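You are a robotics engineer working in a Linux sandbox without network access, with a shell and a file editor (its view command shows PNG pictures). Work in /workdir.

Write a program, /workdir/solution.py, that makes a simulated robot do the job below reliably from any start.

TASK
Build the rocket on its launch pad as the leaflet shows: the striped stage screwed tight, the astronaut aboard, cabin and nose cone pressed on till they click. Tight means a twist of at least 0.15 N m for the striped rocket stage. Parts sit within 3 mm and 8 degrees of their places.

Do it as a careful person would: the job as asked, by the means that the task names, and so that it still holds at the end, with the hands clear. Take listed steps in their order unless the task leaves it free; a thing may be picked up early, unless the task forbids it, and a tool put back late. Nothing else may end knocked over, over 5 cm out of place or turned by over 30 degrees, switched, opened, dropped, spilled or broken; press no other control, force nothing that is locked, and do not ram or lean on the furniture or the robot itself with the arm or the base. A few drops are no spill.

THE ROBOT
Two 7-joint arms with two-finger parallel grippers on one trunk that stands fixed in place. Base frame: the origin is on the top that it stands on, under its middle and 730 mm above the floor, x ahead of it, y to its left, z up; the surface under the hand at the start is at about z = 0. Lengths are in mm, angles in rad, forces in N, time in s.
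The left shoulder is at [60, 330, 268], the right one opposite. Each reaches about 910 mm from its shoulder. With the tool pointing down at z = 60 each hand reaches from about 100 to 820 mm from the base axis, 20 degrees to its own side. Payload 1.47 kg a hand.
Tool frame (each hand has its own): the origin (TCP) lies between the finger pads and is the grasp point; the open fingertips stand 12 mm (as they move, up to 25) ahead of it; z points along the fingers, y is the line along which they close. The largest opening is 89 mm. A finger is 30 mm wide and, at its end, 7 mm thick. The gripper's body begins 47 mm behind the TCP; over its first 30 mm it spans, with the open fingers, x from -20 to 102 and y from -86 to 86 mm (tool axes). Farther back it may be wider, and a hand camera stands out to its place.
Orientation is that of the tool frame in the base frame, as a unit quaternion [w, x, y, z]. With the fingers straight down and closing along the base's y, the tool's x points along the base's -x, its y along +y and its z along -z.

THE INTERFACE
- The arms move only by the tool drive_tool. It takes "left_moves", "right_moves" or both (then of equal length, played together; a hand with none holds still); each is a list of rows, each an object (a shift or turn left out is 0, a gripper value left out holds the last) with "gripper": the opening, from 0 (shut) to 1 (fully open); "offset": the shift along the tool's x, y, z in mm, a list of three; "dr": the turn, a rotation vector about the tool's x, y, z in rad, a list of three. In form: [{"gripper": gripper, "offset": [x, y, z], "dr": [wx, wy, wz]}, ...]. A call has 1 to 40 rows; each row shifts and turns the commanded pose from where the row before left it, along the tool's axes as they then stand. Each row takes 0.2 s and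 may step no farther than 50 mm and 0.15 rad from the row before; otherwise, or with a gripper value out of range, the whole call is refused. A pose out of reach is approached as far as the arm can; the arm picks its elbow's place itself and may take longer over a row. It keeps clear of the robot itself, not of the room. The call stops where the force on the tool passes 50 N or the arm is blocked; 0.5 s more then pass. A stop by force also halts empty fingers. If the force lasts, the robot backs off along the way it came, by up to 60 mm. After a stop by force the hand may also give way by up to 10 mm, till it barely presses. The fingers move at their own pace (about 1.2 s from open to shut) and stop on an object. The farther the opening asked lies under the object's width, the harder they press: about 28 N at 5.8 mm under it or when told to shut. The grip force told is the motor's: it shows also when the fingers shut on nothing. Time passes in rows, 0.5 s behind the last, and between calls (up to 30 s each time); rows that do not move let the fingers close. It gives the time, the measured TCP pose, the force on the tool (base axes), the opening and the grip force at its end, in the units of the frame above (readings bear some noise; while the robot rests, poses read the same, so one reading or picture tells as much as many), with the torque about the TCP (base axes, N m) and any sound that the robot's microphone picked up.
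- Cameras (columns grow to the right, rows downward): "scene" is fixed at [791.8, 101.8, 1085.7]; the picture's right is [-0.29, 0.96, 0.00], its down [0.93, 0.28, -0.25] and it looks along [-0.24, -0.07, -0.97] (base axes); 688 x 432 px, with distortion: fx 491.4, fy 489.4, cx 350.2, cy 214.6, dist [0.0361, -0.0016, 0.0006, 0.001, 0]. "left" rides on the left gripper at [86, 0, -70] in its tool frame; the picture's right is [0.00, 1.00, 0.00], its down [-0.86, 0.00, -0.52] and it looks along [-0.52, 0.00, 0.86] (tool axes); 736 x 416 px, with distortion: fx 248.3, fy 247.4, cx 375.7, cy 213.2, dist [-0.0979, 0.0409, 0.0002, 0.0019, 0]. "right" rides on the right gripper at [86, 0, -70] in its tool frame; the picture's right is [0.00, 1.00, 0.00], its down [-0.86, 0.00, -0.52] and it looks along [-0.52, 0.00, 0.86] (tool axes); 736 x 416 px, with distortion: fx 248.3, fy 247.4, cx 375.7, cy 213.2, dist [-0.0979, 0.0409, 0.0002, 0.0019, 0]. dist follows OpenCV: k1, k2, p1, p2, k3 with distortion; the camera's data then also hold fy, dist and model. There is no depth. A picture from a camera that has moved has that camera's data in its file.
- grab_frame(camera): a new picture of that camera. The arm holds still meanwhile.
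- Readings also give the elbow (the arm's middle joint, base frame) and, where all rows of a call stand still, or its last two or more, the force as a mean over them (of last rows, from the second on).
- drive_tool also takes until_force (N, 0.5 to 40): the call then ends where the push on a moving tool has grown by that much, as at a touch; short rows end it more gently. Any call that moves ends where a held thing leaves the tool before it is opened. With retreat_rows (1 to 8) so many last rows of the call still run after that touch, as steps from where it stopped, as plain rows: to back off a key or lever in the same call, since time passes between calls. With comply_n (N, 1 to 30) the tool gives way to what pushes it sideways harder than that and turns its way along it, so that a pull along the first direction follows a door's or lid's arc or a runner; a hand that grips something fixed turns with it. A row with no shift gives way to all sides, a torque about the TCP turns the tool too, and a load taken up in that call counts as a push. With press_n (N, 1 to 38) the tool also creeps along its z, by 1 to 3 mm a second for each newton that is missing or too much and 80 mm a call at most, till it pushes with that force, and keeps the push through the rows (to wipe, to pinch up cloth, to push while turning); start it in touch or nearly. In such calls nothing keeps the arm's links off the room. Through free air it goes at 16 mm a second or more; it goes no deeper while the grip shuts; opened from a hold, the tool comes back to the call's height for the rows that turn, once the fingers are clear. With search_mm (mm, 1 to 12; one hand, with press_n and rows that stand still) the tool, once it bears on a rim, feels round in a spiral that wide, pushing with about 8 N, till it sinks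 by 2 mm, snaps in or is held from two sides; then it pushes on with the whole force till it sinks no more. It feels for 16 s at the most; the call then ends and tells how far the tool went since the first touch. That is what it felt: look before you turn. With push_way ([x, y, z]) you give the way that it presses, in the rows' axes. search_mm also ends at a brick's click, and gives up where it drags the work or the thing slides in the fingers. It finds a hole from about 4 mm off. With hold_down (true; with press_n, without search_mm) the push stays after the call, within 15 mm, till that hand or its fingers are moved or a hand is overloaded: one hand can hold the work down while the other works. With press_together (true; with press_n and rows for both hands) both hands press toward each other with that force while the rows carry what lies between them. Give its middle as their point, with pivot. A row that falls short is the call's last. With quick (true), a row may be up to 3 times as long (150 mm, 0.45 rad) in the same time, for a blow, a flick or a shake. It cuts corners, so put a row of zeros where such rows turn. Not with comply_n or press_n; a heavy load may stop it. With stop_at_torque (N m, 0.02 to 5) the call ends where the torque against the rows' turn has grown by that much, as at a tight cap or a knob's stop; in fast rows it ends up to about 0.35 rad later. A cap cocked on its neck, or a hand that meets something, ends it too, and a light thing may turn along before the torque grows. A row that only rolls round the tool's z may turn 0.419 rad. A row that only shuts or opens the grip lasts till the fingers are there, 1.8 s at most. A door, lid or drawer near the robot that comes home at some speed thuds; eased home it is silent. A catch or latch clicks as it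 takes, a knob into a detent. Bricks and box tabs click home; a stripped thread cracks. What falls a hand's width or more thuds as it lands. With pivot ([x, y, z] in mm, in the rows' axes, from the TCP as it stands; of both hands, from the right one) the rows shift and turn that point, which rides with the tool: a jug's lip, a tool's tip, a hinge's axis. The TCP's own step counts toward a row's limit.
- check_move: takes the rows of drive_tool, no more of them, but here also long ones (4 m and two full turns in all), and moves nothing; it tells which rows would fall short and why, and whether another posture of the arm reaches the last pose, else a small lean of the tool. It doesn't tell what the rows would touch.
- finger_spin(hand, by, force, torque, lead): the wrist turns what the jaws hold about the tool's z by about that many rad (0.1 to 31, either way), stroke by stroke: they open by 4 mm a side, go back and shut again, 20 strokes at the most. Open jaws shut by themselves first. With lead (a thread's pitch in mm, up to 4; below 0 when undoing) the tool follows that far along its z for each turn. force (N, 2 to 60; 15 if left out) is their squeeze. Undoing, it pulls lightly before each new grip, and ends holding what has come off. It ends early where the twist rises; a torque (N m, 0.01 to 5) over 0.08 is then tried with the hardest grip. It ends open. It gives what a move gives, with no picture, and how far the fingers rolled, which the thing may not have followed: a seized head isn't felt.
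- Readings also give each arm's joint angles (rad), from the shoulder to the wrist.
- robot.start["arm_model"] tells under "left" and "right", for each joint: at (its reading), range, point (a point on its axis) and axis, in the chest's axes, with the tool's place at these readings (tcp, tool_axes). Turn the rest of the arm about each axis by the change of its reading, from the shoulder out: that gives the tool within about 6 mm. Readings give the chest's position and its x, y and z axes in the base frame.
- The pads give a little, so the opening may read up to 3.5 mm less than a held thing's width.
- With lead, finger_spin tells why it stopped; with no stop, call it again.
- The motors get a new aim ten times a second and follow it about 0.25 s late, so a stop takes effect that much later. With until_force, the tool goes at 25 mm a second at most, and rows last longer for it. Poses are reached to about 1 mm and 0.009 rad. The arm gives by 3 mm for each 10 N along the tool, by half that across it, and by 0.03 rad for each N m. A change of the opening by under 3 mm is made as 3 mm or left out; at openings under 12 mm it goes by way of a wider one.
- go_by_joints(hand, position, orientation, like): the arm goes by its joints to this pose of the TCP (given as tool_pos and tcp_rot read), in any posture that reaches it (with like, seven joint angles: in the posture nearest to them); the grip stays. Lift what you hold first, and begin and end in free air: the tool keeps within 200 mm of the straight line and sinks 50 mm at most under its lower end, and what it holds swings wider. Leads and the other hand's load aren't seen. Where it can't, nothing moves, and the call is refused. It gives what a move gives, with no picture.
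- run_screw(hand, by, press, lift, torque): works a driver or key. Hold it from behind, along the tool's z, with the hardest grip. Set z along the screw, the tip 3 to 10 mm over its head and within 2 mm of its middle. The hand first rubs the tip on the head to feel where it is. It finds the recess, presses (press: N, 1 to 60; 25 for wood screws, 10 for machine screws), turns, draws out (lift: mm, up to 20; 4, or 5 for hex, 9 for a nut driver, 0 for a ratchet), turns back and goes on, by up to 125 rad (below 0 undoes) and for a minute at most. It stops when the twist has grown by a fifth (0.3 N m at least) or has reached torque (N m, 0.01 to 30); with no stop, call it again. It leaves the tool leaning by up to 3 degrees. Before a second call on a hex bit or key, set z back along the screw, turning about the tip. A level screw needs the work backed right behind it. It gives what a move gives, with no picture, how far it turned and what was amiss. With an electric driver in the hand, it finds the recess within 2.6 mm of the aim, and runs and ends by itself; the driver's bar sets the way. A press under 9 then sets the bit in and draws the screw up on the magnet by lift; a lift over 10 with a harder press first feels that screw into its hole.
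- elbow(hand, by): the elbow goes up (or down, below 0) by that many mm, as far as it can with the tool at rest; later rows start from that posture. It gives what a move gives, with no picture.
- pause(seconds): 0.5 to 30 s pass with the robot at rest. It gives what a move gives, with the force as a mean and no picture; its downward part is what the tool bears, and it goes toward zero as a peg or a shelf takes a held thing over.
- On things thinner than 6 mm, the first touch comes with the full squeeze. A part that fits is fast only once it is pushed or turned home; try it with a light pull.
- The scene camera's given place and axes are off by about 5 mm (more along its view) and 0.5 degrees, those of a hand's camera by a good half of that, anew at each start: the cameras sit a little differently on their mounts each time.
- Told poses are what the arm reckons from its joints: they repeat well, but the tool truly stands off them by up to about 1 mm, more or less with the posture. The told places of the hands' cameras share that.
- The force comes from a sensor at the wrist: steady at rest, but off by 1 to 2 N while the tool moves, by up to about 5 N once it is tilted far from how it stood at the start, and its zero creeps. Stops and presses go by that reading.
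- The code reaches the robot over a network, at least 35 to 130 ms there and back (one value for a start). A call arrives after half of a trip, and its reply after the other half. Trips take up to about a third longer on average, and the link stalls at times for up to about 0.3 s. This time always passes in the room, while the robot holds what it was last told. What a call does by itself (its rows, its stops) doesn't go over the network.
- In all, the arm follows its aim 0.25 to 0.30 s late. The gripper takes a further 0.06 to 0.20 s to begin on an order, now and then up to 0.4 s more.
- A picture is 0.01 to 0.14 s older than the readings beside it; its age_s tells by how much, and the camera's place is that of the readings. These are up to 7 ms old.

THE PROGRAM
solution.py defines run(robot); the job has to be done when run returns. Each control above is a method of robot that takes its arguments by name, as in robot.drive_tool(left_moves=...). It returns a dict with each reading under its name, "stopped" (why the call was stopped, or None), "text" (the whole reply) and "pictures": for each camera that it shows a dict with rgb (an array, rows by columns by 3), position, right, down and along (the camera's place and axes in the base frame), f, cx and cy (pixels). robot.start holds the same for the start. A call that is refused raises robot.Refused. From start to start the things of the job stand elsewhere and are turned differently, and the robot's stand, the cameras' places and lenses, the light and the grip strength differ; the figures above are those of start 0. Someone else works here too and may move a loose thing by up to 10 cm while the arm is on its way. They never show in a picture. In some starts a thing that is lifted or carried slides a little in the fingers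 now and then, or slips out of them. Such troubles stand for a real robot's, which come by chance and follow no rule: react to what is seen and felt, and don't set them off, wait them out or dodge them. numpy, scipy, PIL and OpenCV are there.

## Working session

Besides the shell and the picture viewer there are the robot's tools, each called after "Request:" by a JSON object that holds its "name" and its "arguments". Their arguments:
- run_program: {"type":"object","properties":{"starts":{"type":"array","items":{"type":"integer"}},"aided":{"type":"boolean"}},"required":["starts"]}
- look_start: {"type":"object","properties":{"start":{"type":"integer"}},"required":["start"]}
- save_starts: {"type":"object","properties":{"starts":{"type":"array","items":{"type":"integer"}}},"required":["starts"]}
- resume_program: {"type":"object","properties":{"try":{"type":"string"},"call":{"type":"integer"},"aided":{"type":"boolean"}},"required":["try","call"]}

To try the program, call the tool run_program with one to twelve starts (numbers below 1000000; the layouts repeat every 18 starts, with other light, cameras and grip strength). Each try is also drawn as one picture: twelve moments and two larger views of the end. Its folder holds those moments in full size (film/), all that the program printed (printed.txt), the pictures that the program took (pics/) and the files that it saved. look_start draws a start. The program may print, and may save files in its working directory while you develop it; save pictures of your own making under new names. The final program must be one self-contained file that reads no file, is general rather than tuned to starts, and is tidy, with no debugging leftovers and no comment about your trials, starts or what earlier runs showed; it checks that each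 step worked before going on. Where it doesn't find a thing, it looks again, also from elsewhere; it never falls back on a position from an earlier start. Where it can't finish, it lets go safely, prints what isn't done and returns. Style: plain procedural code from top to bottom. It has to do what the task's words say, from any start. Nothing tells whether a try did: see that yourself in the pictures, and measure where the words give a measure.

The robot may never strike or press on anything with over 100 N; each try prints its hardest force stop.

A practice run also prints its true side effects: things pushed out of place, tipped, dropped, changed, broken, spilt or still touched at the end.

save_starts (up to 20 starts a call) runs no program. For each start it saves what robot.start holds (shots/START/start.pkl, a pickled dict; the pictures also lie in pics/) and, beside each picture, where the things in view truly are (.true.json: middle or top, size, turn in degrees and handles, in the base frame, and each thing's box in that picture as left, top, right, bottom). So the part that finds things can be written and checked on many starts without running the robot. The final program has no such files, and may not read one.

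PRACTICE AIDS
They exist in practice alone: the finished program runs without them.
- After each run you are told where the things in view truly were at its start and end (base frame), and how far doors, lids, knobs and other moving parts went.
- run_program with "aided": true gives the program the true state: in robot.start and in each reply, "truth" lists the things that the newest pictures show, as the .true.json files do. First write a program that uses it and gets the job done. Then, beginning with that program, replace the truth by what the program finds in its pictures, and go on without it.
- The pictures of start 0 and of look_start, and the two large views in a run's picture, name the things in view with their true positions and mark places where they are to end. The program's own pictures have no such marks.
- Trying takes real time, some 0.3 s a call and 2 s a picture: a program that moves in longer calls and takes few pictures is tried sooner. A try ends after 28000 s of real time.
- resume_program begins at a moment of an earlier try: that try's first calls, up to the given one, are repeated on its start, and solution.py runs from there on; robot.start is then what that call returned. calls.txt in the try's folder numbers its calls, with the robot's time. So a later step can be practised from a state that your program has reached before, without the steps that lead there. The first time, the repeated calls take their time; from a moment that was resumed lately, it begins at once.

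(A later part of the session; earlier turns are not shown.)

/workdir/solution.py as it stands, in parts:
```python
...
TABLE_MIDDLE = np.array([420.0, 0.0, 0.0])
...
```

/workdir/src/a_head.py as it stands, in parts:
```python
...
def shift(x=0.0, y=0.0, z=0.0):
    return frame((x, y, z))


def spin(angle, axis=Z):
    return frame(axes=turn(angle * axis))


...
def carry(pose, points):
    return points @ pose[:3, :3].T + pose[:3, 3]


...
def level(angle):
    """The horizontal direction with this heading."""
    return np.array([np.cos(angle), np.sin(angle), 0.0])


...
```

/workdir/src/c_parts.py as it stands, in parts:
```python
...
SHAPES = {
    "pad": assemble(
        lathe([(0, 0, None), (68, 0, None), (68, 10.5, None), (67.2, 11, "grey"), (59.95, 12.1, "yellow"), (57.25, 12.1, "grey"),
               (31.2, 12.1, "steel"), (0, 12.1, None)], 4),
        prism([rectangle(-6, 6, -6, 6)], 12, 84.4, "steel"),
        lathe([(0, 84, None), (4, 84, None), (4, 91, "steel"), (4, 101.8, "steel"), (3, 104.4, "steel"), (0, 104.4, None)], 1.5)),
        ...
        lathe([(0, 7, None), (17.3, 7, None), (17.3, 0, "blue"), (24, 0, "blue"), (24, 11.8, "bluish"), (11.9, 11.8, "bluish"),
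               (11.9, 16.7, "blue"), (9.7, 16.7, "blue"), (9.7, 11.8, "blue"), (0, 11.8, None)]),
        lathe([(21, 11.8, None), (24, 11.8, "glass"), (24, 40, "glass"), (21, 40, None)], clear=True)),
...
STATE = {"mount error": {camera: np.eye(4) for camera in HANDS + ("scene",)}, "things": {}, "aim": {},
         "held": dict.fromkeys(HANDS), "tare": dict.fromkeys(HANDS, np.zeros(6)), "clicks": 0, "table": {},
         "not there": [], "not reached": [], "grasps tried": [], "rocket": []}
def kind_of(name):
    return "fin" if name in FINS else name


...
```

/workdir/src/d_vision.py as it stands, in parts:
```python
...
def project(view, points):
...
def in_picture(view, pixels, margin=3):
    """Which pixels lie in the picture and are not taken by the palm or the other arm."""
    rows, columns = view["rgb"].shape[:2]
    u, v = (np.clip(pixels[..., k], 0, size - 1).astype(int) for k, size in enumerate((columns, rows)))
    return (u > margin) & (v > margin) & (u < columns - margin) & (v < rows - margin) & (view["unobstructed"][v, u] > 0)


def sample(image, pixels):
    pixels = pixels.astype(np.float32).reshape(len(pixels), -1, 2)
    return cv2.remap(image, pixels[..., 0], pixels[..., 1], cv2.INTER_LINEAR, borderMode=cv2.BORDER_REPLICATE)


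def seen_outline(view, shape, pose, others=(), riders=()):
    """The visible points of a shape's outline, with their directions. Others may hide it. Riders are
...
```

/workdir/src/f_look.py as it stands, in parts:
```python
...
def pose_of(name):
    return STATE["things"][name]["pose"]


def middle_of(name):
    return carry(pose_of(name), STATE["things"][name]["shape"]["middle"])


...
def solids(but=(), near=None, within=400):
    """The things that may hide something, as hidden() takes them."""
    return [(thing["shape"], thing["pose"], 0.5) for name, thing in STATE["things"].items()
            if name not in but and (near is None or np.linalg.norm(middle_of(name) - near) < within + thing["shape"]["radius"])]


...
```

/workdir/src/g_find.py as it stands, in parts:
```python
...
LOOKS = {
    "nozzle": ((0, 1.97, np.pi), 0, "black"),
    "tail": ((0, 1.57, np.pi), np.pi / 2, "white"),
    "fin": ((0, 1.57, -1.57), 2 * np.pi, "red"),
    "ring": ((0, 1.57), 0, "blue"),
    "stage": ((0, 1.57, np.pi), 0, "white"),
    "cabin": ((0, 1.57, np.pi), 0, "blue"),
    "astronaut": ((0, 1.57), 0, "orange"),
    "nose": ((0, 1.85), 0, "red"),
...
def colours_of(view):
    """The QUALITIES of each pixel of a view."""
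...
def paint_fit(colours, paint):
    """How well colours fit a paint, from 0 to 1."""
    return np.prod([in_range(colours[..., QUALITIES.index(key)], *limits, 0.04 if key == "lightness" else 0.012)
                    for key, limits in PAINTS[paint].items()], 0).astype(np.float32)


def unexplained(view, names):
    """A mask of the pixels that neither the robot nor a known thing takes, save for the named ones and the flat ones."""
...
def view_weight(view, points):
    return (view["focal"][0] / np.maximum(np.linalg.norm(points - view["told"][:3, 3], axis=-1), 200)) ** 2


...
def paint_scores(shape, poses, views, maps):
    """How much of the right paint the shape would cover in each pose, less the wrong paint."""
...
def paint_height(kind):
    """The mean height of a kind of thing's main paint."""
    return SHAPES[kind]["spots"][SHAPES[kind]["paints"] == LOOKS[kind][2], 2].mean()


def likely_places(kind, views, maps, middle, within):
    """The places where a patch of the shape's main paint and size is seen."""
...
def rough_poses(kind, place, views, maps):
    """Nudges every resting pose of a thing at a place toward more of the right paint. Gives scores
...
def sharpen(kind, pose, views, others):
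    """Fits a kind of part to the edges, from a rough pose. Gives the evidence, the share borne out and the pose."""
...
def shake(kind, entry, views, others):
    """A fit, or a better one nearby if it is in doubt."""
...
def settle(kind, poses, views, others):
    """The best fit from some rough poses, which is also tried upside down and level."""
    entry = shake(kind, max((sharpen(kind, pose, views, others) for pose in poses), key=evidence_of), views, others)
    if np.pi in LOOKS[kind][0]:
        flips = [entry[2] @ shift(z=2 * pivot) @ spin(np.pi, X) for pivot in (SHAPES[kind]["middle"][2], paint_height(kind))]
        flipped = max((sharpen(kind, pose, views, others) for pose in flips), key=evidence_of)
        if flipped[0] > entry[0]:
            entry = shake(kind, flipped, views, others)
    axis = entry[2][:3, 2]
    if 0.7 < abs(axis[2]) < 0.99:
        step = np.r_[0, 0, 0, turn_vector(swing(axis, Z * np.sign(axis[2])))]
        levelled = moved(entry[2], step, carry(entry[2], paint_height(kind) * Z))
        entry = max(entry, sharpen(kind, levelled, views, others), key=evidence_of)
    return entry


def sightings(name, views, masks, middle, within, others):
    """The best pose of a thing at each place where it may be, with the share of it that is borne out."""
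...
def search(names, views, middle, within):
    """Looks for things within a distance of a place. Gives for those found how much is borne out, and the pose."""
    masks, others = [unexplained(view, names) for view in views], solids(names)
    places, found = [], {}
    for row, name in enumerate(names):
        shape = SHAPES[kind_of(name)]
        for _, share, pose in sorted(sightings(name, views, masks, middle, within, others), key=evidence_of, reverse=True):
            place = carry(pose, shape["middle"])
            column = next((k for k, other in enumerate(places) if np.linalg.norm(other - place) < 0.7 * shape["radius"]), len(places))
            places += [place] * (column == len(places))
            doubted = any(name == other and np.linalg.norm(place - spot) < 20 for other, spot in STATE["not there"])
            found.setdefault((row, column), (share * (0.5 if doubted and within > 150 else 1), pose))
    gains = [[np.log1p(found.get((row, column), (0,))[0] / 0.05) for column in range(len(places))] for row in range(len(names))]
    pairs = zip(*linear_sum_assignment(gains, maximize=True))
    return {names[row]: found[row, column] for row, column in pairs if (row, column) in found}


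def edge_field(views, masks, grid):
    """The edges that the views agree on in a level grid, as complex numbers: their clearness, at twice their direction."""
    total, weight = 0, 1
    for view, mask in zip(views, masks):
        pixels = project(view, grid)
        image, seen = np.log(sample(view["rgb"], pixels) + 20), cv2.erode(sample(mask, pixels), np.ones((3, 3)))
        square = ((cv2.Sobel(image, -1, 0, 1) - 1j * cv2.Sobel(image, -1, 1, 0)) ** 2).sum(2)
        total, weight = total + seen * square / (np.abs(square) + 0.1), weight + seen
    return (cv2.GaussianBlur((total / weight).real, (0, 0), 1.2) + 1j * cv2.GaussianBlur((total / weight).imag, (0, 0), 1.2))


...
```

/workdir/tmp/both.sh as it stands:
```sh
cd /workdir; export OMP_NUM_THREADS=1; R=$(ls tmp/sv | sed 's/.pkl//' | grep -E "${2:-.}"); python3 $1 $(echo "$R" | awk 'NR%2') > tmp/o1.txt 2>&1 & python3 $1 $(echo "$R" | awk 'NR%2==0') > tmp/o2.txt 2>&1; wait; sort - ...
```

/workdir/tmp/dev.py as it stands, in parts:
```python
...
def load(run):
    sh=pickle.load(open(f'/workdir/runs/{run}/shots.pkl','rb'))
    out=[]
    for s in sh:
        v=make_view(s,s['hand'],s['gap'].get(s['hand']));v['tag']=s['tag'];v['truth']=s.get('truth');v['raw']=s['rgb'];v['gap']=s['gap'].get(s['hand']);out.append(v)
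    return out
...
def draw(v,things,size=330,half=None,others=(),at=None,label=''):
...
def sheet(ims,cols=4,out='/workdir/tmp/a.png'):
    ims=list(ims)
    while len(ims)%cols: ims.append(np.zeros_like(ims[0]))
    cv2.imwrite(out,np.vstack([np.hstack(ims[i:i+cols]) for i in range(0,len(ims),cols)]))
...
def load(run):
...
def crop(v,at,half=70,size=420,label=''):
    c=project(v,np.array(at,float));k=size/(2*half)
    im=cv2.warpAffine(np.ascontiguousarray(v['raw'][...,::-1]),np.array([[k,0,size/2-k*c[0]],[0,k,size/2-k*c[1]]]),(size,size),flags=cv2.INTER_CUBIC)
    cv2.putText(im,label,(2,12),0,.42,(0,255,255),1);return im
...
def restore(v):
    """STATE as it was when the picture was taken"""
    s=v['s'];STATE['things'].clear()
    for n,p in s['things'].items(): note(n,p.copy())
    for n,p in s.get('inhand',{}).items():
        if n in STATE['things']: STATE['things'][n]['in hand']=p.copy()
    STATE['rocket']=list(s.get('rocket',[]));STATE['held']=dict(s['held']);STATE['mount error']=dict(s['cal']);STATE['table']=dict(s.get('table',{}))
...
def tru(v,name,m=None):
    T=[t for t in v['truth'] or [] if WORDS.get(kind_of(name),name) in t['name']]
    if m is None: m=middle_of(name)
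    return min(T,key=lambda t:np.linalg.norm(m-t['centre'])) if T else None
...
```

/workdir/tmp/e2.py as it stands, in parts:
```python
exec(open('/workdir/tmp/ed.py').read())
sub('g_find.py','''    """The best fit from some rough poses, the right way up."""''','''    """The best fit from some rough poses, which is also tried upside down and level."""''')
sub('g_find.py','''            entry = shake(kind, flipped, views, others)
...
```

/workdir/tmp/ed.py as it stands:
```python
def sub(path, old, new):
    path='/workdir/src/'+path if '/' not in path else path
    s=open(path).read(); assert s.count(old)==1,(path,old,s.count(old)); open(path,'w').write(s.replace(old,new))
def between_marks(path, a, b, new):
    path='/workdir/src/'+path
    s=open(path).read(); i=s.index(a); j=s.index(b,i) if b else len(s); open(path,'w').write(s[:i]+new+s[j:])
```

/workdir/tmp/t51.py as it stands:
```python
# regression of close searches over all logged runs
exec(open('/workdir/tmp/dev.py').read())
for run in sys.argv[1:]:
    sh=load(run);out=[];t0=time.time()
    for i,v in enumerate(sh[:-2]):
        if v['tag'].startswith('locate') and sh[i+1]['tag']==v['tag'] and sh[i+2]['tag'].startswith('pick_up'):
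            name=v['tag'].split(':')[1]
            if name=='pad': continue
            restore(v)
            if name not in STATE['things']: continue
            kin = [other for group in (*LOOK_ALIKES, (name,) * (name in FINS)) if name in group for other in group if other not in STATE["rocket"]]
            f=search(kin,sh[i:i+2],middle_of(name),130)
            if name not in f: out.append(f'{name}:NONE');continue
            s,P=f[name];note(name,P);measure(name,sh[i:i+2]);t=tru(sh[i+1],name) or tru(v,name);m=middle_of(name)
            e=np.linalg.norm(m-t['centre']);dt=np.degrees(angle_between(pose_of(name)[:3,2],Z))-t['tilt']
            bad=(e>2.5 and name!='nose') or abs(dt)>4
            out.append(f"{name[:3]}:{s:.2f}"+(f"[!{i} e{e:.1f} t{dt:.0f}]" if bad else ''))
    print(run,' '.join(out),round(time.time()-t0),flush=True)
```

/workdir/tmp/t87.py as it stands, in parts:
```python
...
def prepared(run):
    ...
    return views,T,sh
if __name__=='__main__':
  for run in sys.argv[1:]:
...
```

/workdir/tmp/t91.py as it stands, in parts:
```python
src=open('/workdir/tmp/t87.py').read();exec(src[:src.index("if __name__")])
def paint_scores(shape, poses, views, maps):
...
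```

```bash
cd /workdir; export OMP_NUM_THREADS=1; python3 - <<'E'
exec(open('tmp/ed.py').read())
sub('g_find.py','''    """The best fit from some rough poses, which is also tried upside down and level."""
    entry = shake(kind, max((sharpen(kind, pose, views, others) for pose in poses), key=evidence_of), views, others)
''','''    """The best fit from some rough poses, which is also tried leaning each way, upside down and level."""
    entry = max((sharpen(kind, pose, views, others) for pose in poses), key=evidence_of)
    if entry[1] < 0.2 and kind != "fin":
        centre, height = carry(poses[0], paint_height(kind) * Z), paint_height(kind)
        leaning = [shift(*centre[:2], height + 10) @ spin(0.4, level(k * np.pi / 4)) @ shift(z=-height) for k in range(8)]
        entry = max(entry, *(sharpen(kind, pose, views, others) for pose in leaning), key=evidence_of)
    entry = shake(kind, entry, views, others)
''')
E
time bash tmp/both.sh tmp/t91.py 'start(32|33|35)$'
```

```text
017_start32 19 0.35 6/-14 | 0.34 7/-13
017_start33 24 0.14 6/-22? | 0.13 5/-20?
017_start35 23 0.05 14/33!! | 0.16 6/-15
025_start32 19 0.42 1/1 | 0.41 1/1
025_start33 24 0.04 13/33!! | 0.01 10/146?
025_start35 23 0.05 14/33!! | 0.16 6/-11
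real	0m14.567s
user	0m26.953s
sys	0m0.395s
```

```bash
cd /workdir; export OMP_NUM_THREADS=1; cp src/c_parts.py tmp/c_parts.bak; python3 - <<'E'
exec(open('tmp/ed.py').read())
sub('c_parts.py','''(11.9, 16.7, "blue"), (9.7, 16.7, "blue"), (9.7, 11.8, "blue")''','''(11.9, 16.7, "bluish"), (9.7, 16.7, "bluish"), (9.7, 11.8, "bluish")''')
E
python3 tmp/t92.py 025_start33 025_start35; time bash tmp/both.sh tmp/t91.py 'start(32|33|35)$'
```

```text
025_start33 [605. 522.  28.] {'name': 'rocket cabin', 'centre': [605.0, 522.0, 28.0], 'size': [48.0, 48.0, 40.0], 'yaw': -101.0, 'tilt': 24, 'foot_top_z': [-1.0, 57.0]}
  place [601.54 506.8    9.3 ]
      73.2 [602.37 511.1   26.97] [-0.03 -0.24  0.97] -> 7 0.17 [603.68 513.06  19.66] [-0.05 -0.23  0.97]
      67.5 [607.52 501.22  31.21] [ 0.24 -0.71  0.66] -> -77 0.11 [608.24 501.45  29.2 ] [ 0.27 -0.75  0.6 ]
      67.3 [598.84 502.13  31.13] [-0.29 -0.69  0.66] -> -32 0.1 [600.35 506.37  23.3 ] [-0.22 -0.58  0.78]
      60.2 [594.59 504.    31.13] [-0.58 -0.56  0.59] -> -69 0.07 [595.45 506.61  22.94] [-0.6  -0.55  0.58]
true 147 0.31 [604.79 523.33  27.28] [0.04 0.46 0.89] [62.21]
025_start35 [504. 475.  27.] {'name': 'rocket cabin', 'centre': [504.0, 475.0, 27.0], 'size': [48.0, 48.0, 40.0], 'yaw': 179.0, 'tilt': 23, 'foot_top_z': [-1.0, 56.0]}
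  place [508.37 459.8    9.3 ]
      62.3 [505.15 466.27  26.14] [ 0.16 -0.23  0.96] -> 47 0.24 [505.43 465.75  21.91] [ 0.17 -0.12  0.98]
      57.5 [509.44 454.42  31.22] [ 0.35 -0.66  0.67] -> -34 0.14 [510.09 456.99  26.3 ] [ 0.38 -0.71  0.6 ]
      56.9 [501.39 453.38  31.22] [-0.12 -0.75  0.65] -> -46 0.09 [501.18 456.89  23.42] [-0.14 -0.72  0.67]
      53.6 [513.94 455.43  31.2 ] [ 0.58 -0.54  0.61] -> -40 0.15 [512.34 458.19  27.26] [ 0.54 -0.48  0.69]
      48.1 [518.78 461.46  30.97] [ 0.79 -0.24  0.56] -> -67 0.12 [517.31 460.76  28.81] [ 0.76 -0.23  0.61]
true 205 0.37 [502.84 475.72  25.52] [0.01 0.45 0.89] [54.7]
017_start32 19 0.36 6/-14 | 0.34 7/-11
017_start33 24 0.25 1/3 | 0.25 1/3
017_start35 23 0.36 1/2 | 0.36 1/2
025_start32 19 0.42 1/1 | 0.42 1/1
025_start33 24 0.21 5/-17 | 0.31 1/3
025_start35 23 0.36 1/4 | 0.25 6/-12
real	0m14.981s
user	0m28.233s
sys	0m0.335s
```

```bash
cd /workdir; export OMP_NUM_THREADS=1; cp src/g_find.py tmp/g_find.bak; sed -i 's/if entry\[1\] < 0.2 and kind != "fin":/if False:/' src/g_find.py; bash tmp/both.sh tmp/t91.py 'start(32|33|35)$'; cp tmp/g_find.bak src/g_find.py; ls runs | tr '\n' ' '; ls -la runs/*/shots.pkl | awk '{print $5/1e6, $9}' | tail -40
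```

```text
017_start32 19 0.36 6/-14 | 0.35 7/-12
017_start33 24 0.25 1/3 | 0.21 6/-21?
017_start35 23 0.36 1/2 | 0.36 1/2
025_start32 19 0.42 1/1 | 0.42 1/1
025_start33 24 0.21 5/-17 | 0.31 1/3
025_start35 23 0.36 1/4 | 0.25 6/-12
002_start1 003_start0 004_start0 005_start0 006_start0 007_start0 008_start0 009_start0 010_start0 011_start0 012_start0 013_start0 014_start0 015_start0 015_start14 016_start18 016_start19 016_start20 016_start21 016_start22 016_start23 016_start24 016_start25 016_start26 017_start27 017_start28 017_start29 017_start30 017_start31 017_start32 017_start33 017_start34 017_start35 018_start19 018_start21 019_start0 020_start22 020_start23 021_start24 021_start25 022_start24 022_start25 023_start42 023_start44 023_start45 023_start47 024_start26 024_start27 024_start28 024_start29 025_start30 025_start31 025_start32 025_start33 025_start34 025_start35 025_start37 025_start65 026_start30 027_start30 028_start30 029_start36 029_start38 029_start39 029_start40 029_start41 030_start36 031_start36 032_start36 032_start38 032_start40 032_start41 032_start43 032_start46 033_start100 033_start101 033_start102 033_start103 033_start104 033_start105 033_start106 033_start107 033_start108 038_start103 038_start205 038_start209 038_start210 038_start229 038_start232 038_start244 038_start247 038_start250 038_start266 038_start271 038_start274 039_start103 039_start229 039_start232 039_start250 039_start266 039_start271 30.426 runs/023_start45/shots.pkl
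29.5289 runs/023_start47/shots.pkl
94.4028 runs/024_start26/shots.pkl
97.1813 runs/024_start27/shots.pkl
96.2586 runs/024_start28/shots.pkl
83.2754 runs/024_start29/shots.pkl
107.322 runs/025_start30/shots.pkl
91.6241 runs/025_start31/shots.pkl
120.305 runs/025_start32/shots.pkl
96.2546 runs/025_start33/shots.pkl
96.254 runs/025_start34/shots.pkl
97.182 runs/025_start35/shots.pkl
96.2523 runs/025_start37/shots.pkl
100.886 runs/025_start65/shots.pkl
18.4551 runs/026_start30/shots.pkl
40.6438 runs/027_start30/shots.pkl
103.431 runs/028_start30/shots.pkl
136.002 runs/029_start36/shots.pkl
147.087 runs/029_start38/shots.pkl
132.253 runs/029_start39/shots.pkl
144.289 runs/029_start40/shots.pkl
123.733 runs/029_start41/shots.pkl
10.1802 runs/030_start36/shots.pkl
3.63806 runs/031_start36/shots.pkl
129.508 runs/032_start36/shots.pkl
61.8926 runs/032_start38/shots.pkl
69.314 runs/032_start40/shots.pkl
135.992 runs/032_start41/shots.pkl
171.825 runs/032_start43/shots.pkl
202.45 runs/032_start46/shots.pkl
32.3326 runs/038_start209/shots.pkl
32.3318 runs/038_start210/shots.pkl
32.3329 runs/038_start247/shots.pkl
32.3331 runs/038_start274/shots.pkl
40.6088 runs/039_start103/shots.pkl
40.6091 runs/039_start229/shots.pkl
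40.6073 runs/039_start232/shots.pkl
40.607 runs/039_start250/shots.pkl
40.5992 runs/039_start266/shots.pkl
40.609 runs/039_start271/shots.pkl
```

```bash
cd /workdir; export OMP_NUM_THREADS=1; python3 - <<'E'
exec(open('tmp/ed.py').read())
between_marks('g_find.py','''    """The best fit from some rough poses, which is also tried leaning''','''    if np.pi in LOOKS[kind][0]:''','''    """The best fit from some rough poses, which is also tried upside down and level."""
    entry = shake(kind, max((sharpen(kind, pose, views, others) for pose in poses), key=evidence_of), views, others)
''')
E
bash tmp/both.sh tmp/t87.py '^(018|02|03)' > tmp/new87.txt; grep -E '!!|\?' tmp/new87.txt | cut -c1-200; wc -l tmp/new87.txt
```

```text
Still running in the background as job /tmp/bash_jobs.1000/9f44378ce774 (pid 31317).
```

```bash
cd /workdir; cut -c1-200 tmp/new87.txt; export OMP_NUM_THREADS=1; ls runs | grep -E '^(024|025|029|032_start(36|41))' | xargs -P2 -n1 timeout 280 python3 tmp/t51.py 2>&1 | cut -c1-260
```

```text
018_start19 nozz 0.69 1/0 | stag 0.53 1/0 | tail 0.51 1/0 | cabi 0.46 2/3 | ring 0.67 1/1 | nose 0.53 1/-2 | astr 0.42 1/1 26s
018_start21 nozz 0.66 1/1 | stag 0.62 0/0 | tail 0.56 1/0 | cabi 0.45 2/-4 | ring 0.68 0/1 | nose 0.62 1/-1 | astr 0.42 1/1 30s
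020_start22 nozz 0.61 0/4 | stag 0.46 0/1 | tail 0.56 0/0 | cabi 0.34 2/5 | ring 0.65 1/1 | nose 0.49 1/-1 | astr 0.38 0/1 34s
020_start23 nozz 0.67 1/0 | stag 0.52 2/-4 | tail 0.54 0/0 | cabi 0.35 1/2 | ring 0.68 1/1 | nose 0.58 1/-1 | astr 0.44 0/0 32s
022_start24 nozz 0.62 1/-0 | stag 0.51 4/7 | tail 0.43 2/1 | cabi 0.45 1/1 | ring 0.69 1/2 | nose 0.67 1/-1 | astr 0.45 1/0 43s
022_start25 nozz 0.55 1/-1 | stag 0.47 1/1 | tail 0.47 1/1 | cabi 0.44 2/1 | ring 0.58 1/1 | nose 0.47 2/1 | astr 0.34 2/6 38s
023_start42 nozz 0.62 1/3 | stag 0.60 1/2 | tail 0.44 2/3 | cabi 0.45 2/1 | ring 0.66 0/1 | nose 0.63 1/-2 | astr 0.45 1/0 58s
023_start44 nozz 0.66 1/1 | stag 0.58 0/0 | tail 0.50 1/1 | cabi 0.43 1/6 | ring 0.68 1/1 | nose 0.49 0/-2 | astr 0.37 1/1 32s
023_start45 nozz 0.65 0/1 | stag 0.54 2/6 | tail 0.40 1/2 | cabi 0.43 1/2 | ring 0.64 0/5 | nose 0.58 1/-1 | astr 0.38 1/1 38s
023_start47 nozz 0.46 2/-5 | stag 0.52 1/1 | tail 0.51 1/0 | cabi 0.45 0/6 | ring 0.67 1/1 | nose 0.64 2/-2 | astr 0.40 1/1 37s
024_start26 nozz 0.60 0/0 | stag 0.59 0/0 | tail 0.51 1/0 | cabi 0.47 1/4 | ring 0.55 1/1 | nose 0.55 1/-2 | astr 0.44 1/1 33s
024_start27 nozz 0.69 1/1 | stag 0.58 3/2 | tail 0.38 1/0 | cabi 0.31 1/6 | ring 0.64 1/2 | nose 0.41 0/-1 | astr 0.20 2/3 40s
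024_start28 nozz 0.63 0/1 | stag 0.58 1/-0 | tail 0.54 1/1 | cabi 0.42 1/1 | ring 0.66 1/1 | nose 0.65 1/-0 | astr 0.39 0/0 32s
024_start29 nozz 0.56 1/2 | stag 0.50 2/1 | tail 0.47 1/1 | cabi 0.45 2/3 | ring 0.62 2/2 | nose 0.61 2/-2 | astr 0.37 4/1 32s
025_start30 nozz 0.59 1/2 | stag 0.46 2/0 | tail 0.34 4/3 | cabi 0.40 2/4 | ring 0.64 1/1 | nose 0.69 1/-5 | astr 0.36 1/1 37s
025_start31 nozz 0.51 3/151? | stag 0.56 3/-12 | tail 0.52 3/-0 | cabi 0.37 1/1 | ring 0.67 2/0 | nose 0.45 1/-2 | astr 0.41 0/1 39s
025_start32 nozz 0.57 0/-1 | stag 0.62 1/0 | tail 0.46 1/1 | cabi 0.42 1/1 | ring 0.64 0/1 | nose 0.69 2/-6 | astr 0.39 1/0 51s
025_start33 nozz 0.65 1/2 | stag 0.59 0/-0 | tail 0.52 1/0 | cabi 0.22 5/-22? | ring 0.59 1/1 | nose 0.63 1/0 | astr 0.47 1/0 39s
025_start34 nozz 0.66 1/1 | stag 0.56 0/1 | tail 0.47 1/1 | cabi 0.40 0/1 | ring 0.69 1/1 | nose 0.52 1/-1 | astr 0.39 0/1 44s
025_start35 nozz 0.68 0/0 | stag 0.58 1/0 | tail 0.51 0/0 | cabi 0.36 1/4 | ring 0.69 0/1 | nose 0.57 1/-0 | astr 0.46 1/2 38s
025_start37 nozz 0.64 0/0 | stag 0.50 1/1 | tail 0.46 0/0 | cabi 0.40 2/5 | ring 0.62 1/1 | nose 0.53 1/-2 | astr 0.38 0/1 36s
025_start65 nozz 0.47 3/-5 | stag 0.52 0/0 | tail 0.51 0/0 | cabi 0.41 1/5 | ring 0.70 1/1 | nose 0.61 1/-1 | astr 0.38 2/1 49s
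029_start39 nozz 0.50 2/3 | stag 0.59 2/3 | tail 0.46 1/2 | cabi 0.50 2/-2 | ring 0.70 2/0 | nose 0.59 1/-1 | astr 0.41 1/0 37s
032_start36 nozz 0.66 0/0 | stag 0.60 0/0 | tail 0.50 0/1 | cabi 0.47 0/1 | ring 0.65 0/2 | nose 0.57 1/-1 | astr 0.42 1/1 27s
032_start38 nozz 0.60 1/0 | stag 0.57 1/1 | tail 0.44 1/1 | cabi 0.45 6/1 | ring 0.66 1/1 | nose 0.44 4/-1 | astr 0.24 1/1 37s
032_start40 nozz 0.65 0/-0 | stag 0.49 2/2 | tail 0.59 1/0 | cabi 0.45 1/0 | ring 0.70 1/0 | nose 0.55 0/-1 | astr 0.41 0/1 36s
032_start41 nozz 0.64 1/1 | stag 0.41 8/5 | tail 0.52 1/0 | cabi 0.42 1/2 | ring 0.65 1/1 | nose 0.58 1/-1 | astr 0.40 1/0 37s
032_start43 nozz 0.41 1/107? | stag 0.49 1/1 | tail 0.47 1/0 | cabi 0.42 0/3 | ring 0.69 2/0 | nose 0.53 2/-4 | astr 0.40 1/1 39s
032_start46 nozz 0.60 1/1 | stag 0.64 2/0 | tail 0.54 1/1 | cabi 0.39 1/2 | ring 0.62 1/1 | nose 0.59 1/-0 | astr 0.38 2/0 42s
038_start209 nozz 0.46 4/121? | stag 0.54 1/0 | tail 0.52 1/0 | cabi 0.37 1/7 | ring 0.65 0/1 | nose 0.57 2/-1 | astr 0.31 369/143!! 47s
038_start210 nozz 0.62 1/3 | stag 0.48 0/0 | tail 0.38 1/-1 | cabi 0.34 2/4 | ring 0.63 1/2 | nose 0.69 1/-4 | astr 0.37 1/1 54s
038_start247 nozz 0.69 0/0 | stag 0.58 2/-11 | tail 0.59 0/0 | cabi 0.51 1/1 | ring 0.68 1/1 | nose 0.62 0/-1 | astr 0.45 0/1 40s
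038_start274 nozz 0.60 1/3 | stag 0.39 1/1 | tail 0.47 0/0 | cabi 0.44 1/1 | ring 0.69 1/1 | nose 0.60 1/-1 | astr 0.39 1/1 38s
039_start103 nozz 0.54 4/151? | stag 0.42 3/-11 | tail 0.51 1/0 | cabi 0.47 1/4 | ring 0.68 1/2 | nose 0.44 12/-106? | astr 0.29 582/80!! 34s
039_start229 nozz 0.52 5/151? | stag 0.53 3/-13 | tail 0.52 1/-1 | cabi 0.47 1/1 | ring 0.64 0/1 | nose 0.56 0/-1 | astr 0.45 1/0 43s
039_start232 nozz 0.67 0/1 | stag 0.52 1/3 | tail 0.40 1/0 | cabi 0.30 2/2 | ring 0.68 1/2 | nose 0.37 1/-0 | astr 0.42 1/1 47s
039_start250 nozz 0.49 3/150? | stag 0.54 1/1 | tail 0.51 1/0 | cabi 0.37 0/2 | ring 0.62 2/1 | nose 0.49 1/-2 | astr 0.37 0/1 49s
039_start266 nozz 0.53 1/-0 | stag 0.66 1/0 | tail 0.30 2/1 | cabi 0.37 2/2 | ring 0.64 1/1 | nose 0.35 1/-5 | astr 0.32 3/2 63s
039_start271 nozz 0.66 1/0 | stag 0.48 1/1 | tail 0.42 0/0 | cabi 0.42 0/6 | ring 0.55 0/2 | nose 0.57 0/-1 | astr 0.40 1/0 58s
024_start26 noz:0.62 tai:0.64 fin:0.52 fin:0.49 fin:0.49 fin:0.50 rin:0.60 sta:0.56 cab:0.50 ast:0.53[!82 e2.7 t0] nos:0.66 nos:0.63 16
024_start27 noz:0.75 tai:0.49 fin:0.41 fin:0.41 fin:0.42 fin:0.41 rin:0.73 rin:0.73 sta:0.64 cab:0.48 ast:0.47[!86 e2.9 t0] nos:0.56 nos:0.55 19
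024_start28 noz:0.60[!19 e3.0 t0] tai:0.55 fin:0.44 fin:0.40 fin:0.46 fin:0.45 rin:0.64[!55 e3.5 t-1] sta:0.62[!61 e2.6 t-0] sta:0.65 cab:0.48 ast:0.47[!86 e2.6 t0] nos:0.59 nos:0.58 20
024_start29 noz:0.60 noz:0.70 tai:0.50 fin:0.48 fin:0.50 fin:0.49 fin:0.51 rin:0.66 sta:0.55 cab:0.55 16
025_start31 noz:0.74 tai:0.62 fin:0.47 fin:0.45 fin:0.47 fin:0.47 rin:0.69 sta:0.64 cab:0.48 ast:0.53[!81 e2.7 t0] nos:0.59 nos:0.58 19
025_start30 noz:0.66 tai:0.41 fin:0.49 fin:0.50 fin:0.50 fin:0.50 rin:0.70 sta:0.48 cab:0.50 ast:0.52 nos:0.64 nos:0.59 27
025_start33 noz:0.68 tai:0.56 fin:0.45 fin:0.44 fin:0.47 fin:0.47 rin:0.57 sta:0.58 sta:0.67 cab:0.35 ast:0.41[!86 e3.7 t0] nos:0.57 nos:0.57 19
025_start34 noz:0.74 tai:0.58 fin:0.47 fin:0.47 fin:0.46 fin:0.45 rin:0.64 sta:0.65 cab:0.46 ast:0.50 nos:0.57 nos:0.57 18
025_start35 noz:0.76 tai:0.60 fin:0.50 fin:0.52 fin:0.52 fin:0.51 rin:0.68 sta:0.59 cab:0.43 cab:0.43 cab:0.43 ast:0.45[!87 e4.0 t0] nos:0.61 nos:0.61 21
025_start32 noz:0.65 tai:0.63 tai:0.64 tai:0.70 tai:0.61 tai:0.56 fin:0.48[!51 e4.2 t-0] fin:0.59 fin:0.58 fin:0.61 rin:0.66 sta:0.67 cab:0.56 cab:0.57 ast:0.55 ast:0.56 nos:0.57 nos:0.65 77
025_start37 noz:0.72 tai:0.49 tai:0.57 fin:0.43 fin:0.43 fin:0.43 fin:0.43 rin:0.67 sta:0.56 cab:0.47 ast:0.48 nos:0.52 nos:0.56 28
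025_start65 noz:0.64 noz:0.69 tai:0.42 fin:0.41 fin:0.42 fin:0.42 fin:0.43 rin:0.70 sta:0.54 cab:0.49 ast:0.50 ast:0.50 nos:0.55 nos:0.57 32
029_start36 noz:0.73 noz:0.75 tai:0.52 fin:0.53 fin:0.52 fin:0.53 fin:0.53 fin:0.53 rin:0.68 sta:0.58 cab:0.56 cab:0.34[!95 e30.1 t-180] cab:0.48 cab:0.42 cab:0.42 cab:0.57 ast:0.48[!121 e5.5 t0] nos:0.60 nos:0.60 nos:0.62 nos:0.63 nos:0.62 nos:0.60 31
029_start38 noz:0.61 tai:0.50 tai:0.46 fin:0.50 fin:0.64 fin:0.50 fin:0.52 fin:0.55 rin:0.69 sta:0.55 cab:0.57 ast:0.57 ast:0.54 ast:0.54 ast:0.55 nos:0.64 nos:0.61 28
029_start39 noz:0.66 noz:0.70 tai:0.57[!34 e2.9 t0] fin:0.50 fin:0.51 fin:0.50 fin:0.50 fin:0.46 rin:0.67[!70 e3.5 t0] rin:0.65 rin:0.70 sta:0.69 cab:0.54 ast:0.52 nos:0.57 nos:0.61 nos:0.66 nos:0.55 nos:0.61 22
029_start40 noz:0.66 tai:0.52 tai:0.55 tai:0.54 fin:0.51 fin:0.53 fin:0.53 fin:0.52 fin:0.59 fin:0.64 rin:0.67 sta:0.59 sta:0.57 cab:0.52 ast:0.57[!138 e2.7 t0] nos:0.66 nos:0.61 31
029_start41 noz:0.67 tai:0.62 fin:0.45 fin:0.45 fin:0.46 fin:0.44 fin:0.44 rin:0.70 14
032_start41 noz:0.65 tai:0.60 fin:0.45 fin:0.44 fin:0.45 fin:0.60 fin:0.58 fin:0.43 rin:0.69 sta:0.60 cab:0.48 ast:0.50 ast:0.48 ast:0.53 ast:0.51 nos:0.59 nos:0.57 nos:0.59 18
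032_start36 noz:0.74 noz:0.65 noz:0.73 tai:0.53 fin:0.54 fin:0.52 fin:0.53 fin:0.53 fin:0.53 rin:0.71 sta:0.59 cab:0.56 cab:0.37[!100 e29.2 t-180] cab:0.43 cab:0.59 ast:0.55[!117 e3.3 t0] nos:0.60 nos:0.66 nos:0.61 23
```

```bash
cd /workdir; export OMP_NUM_THREADS=1; cat > tmp/t93.py <<'E'
src=open('/workdir/tmp/t87.py').read();exec(src[:src.index("if __name__")])
ims=[];name='astronaut'
for run in sys.argv[1:]:
    views,T,sh=prepared(run);del sh;shape=SHAPES[name]
    masks=[unexplained(v,[name]) for v in views]
    R=sorted(sightings(name,views,masks,TABLE_MIDDLE,680,solids([name])),key=lambda e:-e[1])
    for ev,q,p in R: print('   ',round(ev,1),round(q,2),carry(p,shape['middle']),round(np.degrees(np.arccos(p[2,2]))),'low',carry(p,shape['corners'])[:,2].min().round(1))
    for ev,q,p in R[:2]:
        c=carry(p,shape['middle'])
        best = sorted(views, key=lambda view: -view_weight(view, c) * sample(view["free"], project(view, c[None])).mean() * in_picture(view, project(view, c)))
        ims.append(crop(best[0],c,70,300))
        for v in best[:3]: ims.append(draw(v,[(shape,p)],300,25,label=f'{ev:.0f} {q:.2f} {len(seen_outline(v,shape,p)[0])}'))
sheet(ims,4)
E
python3 tmp/t93.py 038_start209 039_start103; mkdir -p tmp/alt; 
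```

```text
    80.4 0.31 [193.39 226.24  23.51] 1 low 0.4
    20.7 0.31 [281.17 584.73  18.4 ] 143 low -2.6
    6.5 0.11 [555.97 189.62  32.19] 116 low 17.1
    2.5 0.1 [513.31 191.08  29.29] 120 low 13.2
    0.0 0.0 [279.75 659.55  15.69] 110 low 2.0
    48.9 0.2 [526.84  67.11  28.47] 1 low 5.4
    15.7 0.18 [287.   586.73  18.63] 122 low 2.3
    12.7 0.09 [532.78 164.18  41.27] 105 low 29.1
    -0.1 0.05 [209.67 556.46  23.55] 60 low 4.4
    1.4 0.04 [438.57 198.29  30.29] 7 low 6.3
    0.0 0.0 [285.78 655.85  19.96] 102 low 8.7
```

View /workdir/tmp/a.png

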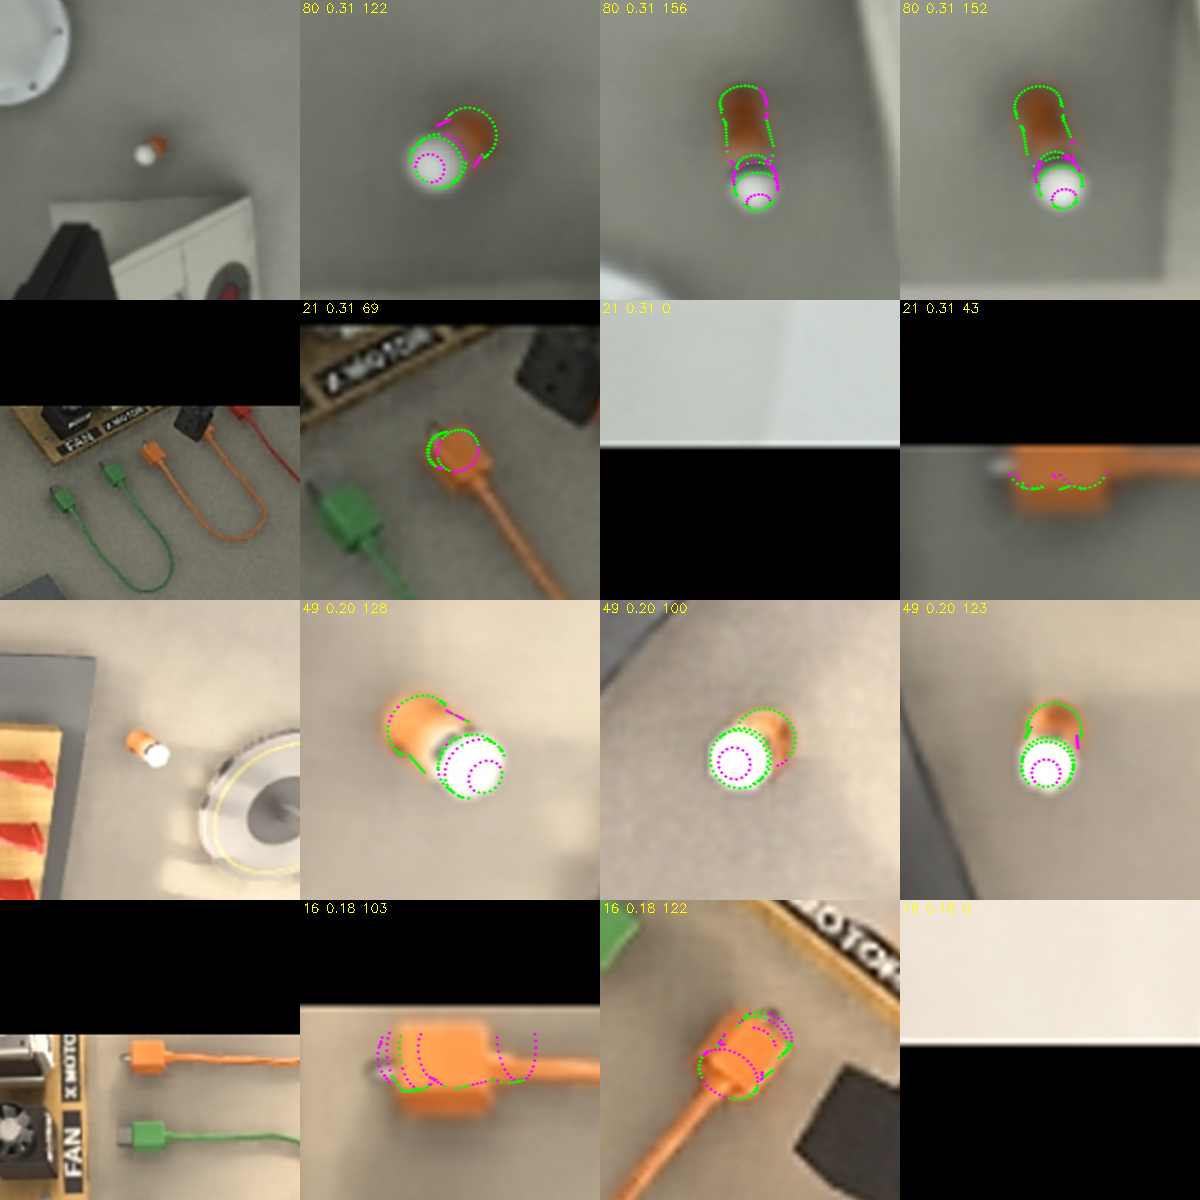

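```bash
cd /workdir; export OMP_NUM_THREADS=1; python3 - <<'E'
exec(open('tmp/ed.py').read())
between_marks('g_find.py','''    places, found = [], {}
    for row, name in enumerate(names):''','''def edge_field(''','''    places, found, gains = [], {}, np.zeros((len(names), 7 * len(names)))
    for row, name in enumerate(names):
        shape = SHAPES[kind_of(name)]
        for evidence, share, pose in sorted(sightings(name, views, masks, middle, within, others), key=evidence_of, reverse=True):
            place = carry(pose, shape["middle"])
            column = next((k for k, other in enumerate(places) if np.linalg.norm(other - place) < 0.7 * shape["radius"]), len(places))
            places += [place] * (column == len(places))
            doubted = any(name == other and np.linalg.norm(place - spot) < 20 for other, spot in STATE["not there"])
            trust = 0.5 if doubted and within > 150 else 1
            if (row, column) not in found:
                found[row, column] = trust * share, pose
                gains[row, column] = np.log1p(trust * share / 0.05) + np.log1p(trust * max(evidence, 0) / 20)
    pairs = zip(*linear_sum_assignment(gains, maximize=True))
    return {names[row]: found[row, column] for row, column in pairs if (row, column) in found}


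''')
E
bash tmp/both.sh tmp/t87.py 'start(209|103)$'
cat > tmp/t94.py <<'E'
exec(open('/workdir/tmp/dev.py').read())
run,i=sys.argv[1],int(sys.argv[2]);sh=load(run);v=sh[i];restore(v);name='cabin';views=sh[i:i+2];shape=SHAPES[name]
print(tru(sh[i+1],name),middle_of(name),pose_of(name)[:3,2])
masks=[unexplained(v,[name]) for v in views]
maps = [{paint: (2 * paint_fit(colours_of(view), paint) - 1) * mask for paint in set(shape["paints"])} for view, mask in zip(views, masks)]
for pl in likely_places(name,views,maps,middle_of(name),130):
    print('  place',pl)
    for sc,p in rough_poses(name,pl,views,maps):
        ev,q,p2=sharpen(name,p,views,solids([name]))
        print('     ',round(sc,1),carry(p,shape['middle']),p[:3,2],'->',round(ev),round(q,2),carry(p2,shape['middle']),p2[:3,2])
for ev,q,p in sightings(name,views,masks,middle_of(name),130,solids([name])): print(round(ev),round(q,2),carry(p,shape['middle']),p[:3,2])
c=np.array(tru(sh[i+1],name)['centre'])
ev,q,p2=sharpen(name,shift(*c)@spin(np.pi,X)@shift(*-shape['middle']),views,solids([name]));print('true',ev,q,carry(p2,shape['middle']),paint_scores(shape,p2[None],views,maps))
sheet([draw(v,[(shape,P)],300,90) for P in (p,p2) for v in views])
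E
python3 tmp/t94.py 032_start36 100
```

```text
038_start209 nozz 0.46 4/121? | stag 0.54 1/0 | tail 0.52 1/0 | cabi 0.38 2/6 | ring 0.65 0/2 | nose 0.57 2/-1 | astr 0.31 1/1 49s
039_start103 nozz 0.52 4/151? | stag 0.43 0/-4 | tail 0.51 1/0 | cabi 0.47 1/4 | ring 0.68 1/2 | nose 0.43 11/-104? | astr 0.20 1/1 35s
{'name': 'rocket cabin', 'centre': [596.0, 123.0, 20.0], 'size': [48.0, 48.0, 40.0], 'yaw': 151.0, 'tilt': 180, 'foot_top_z': [0.0, 40.0]} [596.86 120.83  39.5 ] [ 0.01 -0.4   0.92]
  place [588.2  123.91   9.3 ]
      147.6 [601.39 118.01  31.78] [ 0.71 -0.48  0.51] -> -17 0.17 [603.09 118.37  34.34] [ 0.79 -0.34  0.52]
      142.7 [590.34 125.3   33.64] [0.04 0.19 0.98] -> -31 0.14 [589.5  125.16  32.9 ] [0.03 0.12 0.99]
      140.7 [602.08 125.28  29.99] [0.89 0.19 0.41] -> -18 0.16 [602.26 126.99  31.34] [0.89 0.17 0.42]
      140.7 [597.74 115.13  30.37] [ 0.44 -0.78  0.45] -> -28 0.15 [597.29 114.78  31.59] [ 0.34 -0.8   0.5 ]
71 0.28 [597.36 122.13  38.02] [ 0.38 -0.12  0.92]
135 0.37 [596.3  122.56  49.28] [-0.01  0.    1.  ]
true 177.64155413088415 0.5192273887313817 [596.38 122.25  20.96] [51.76]
```

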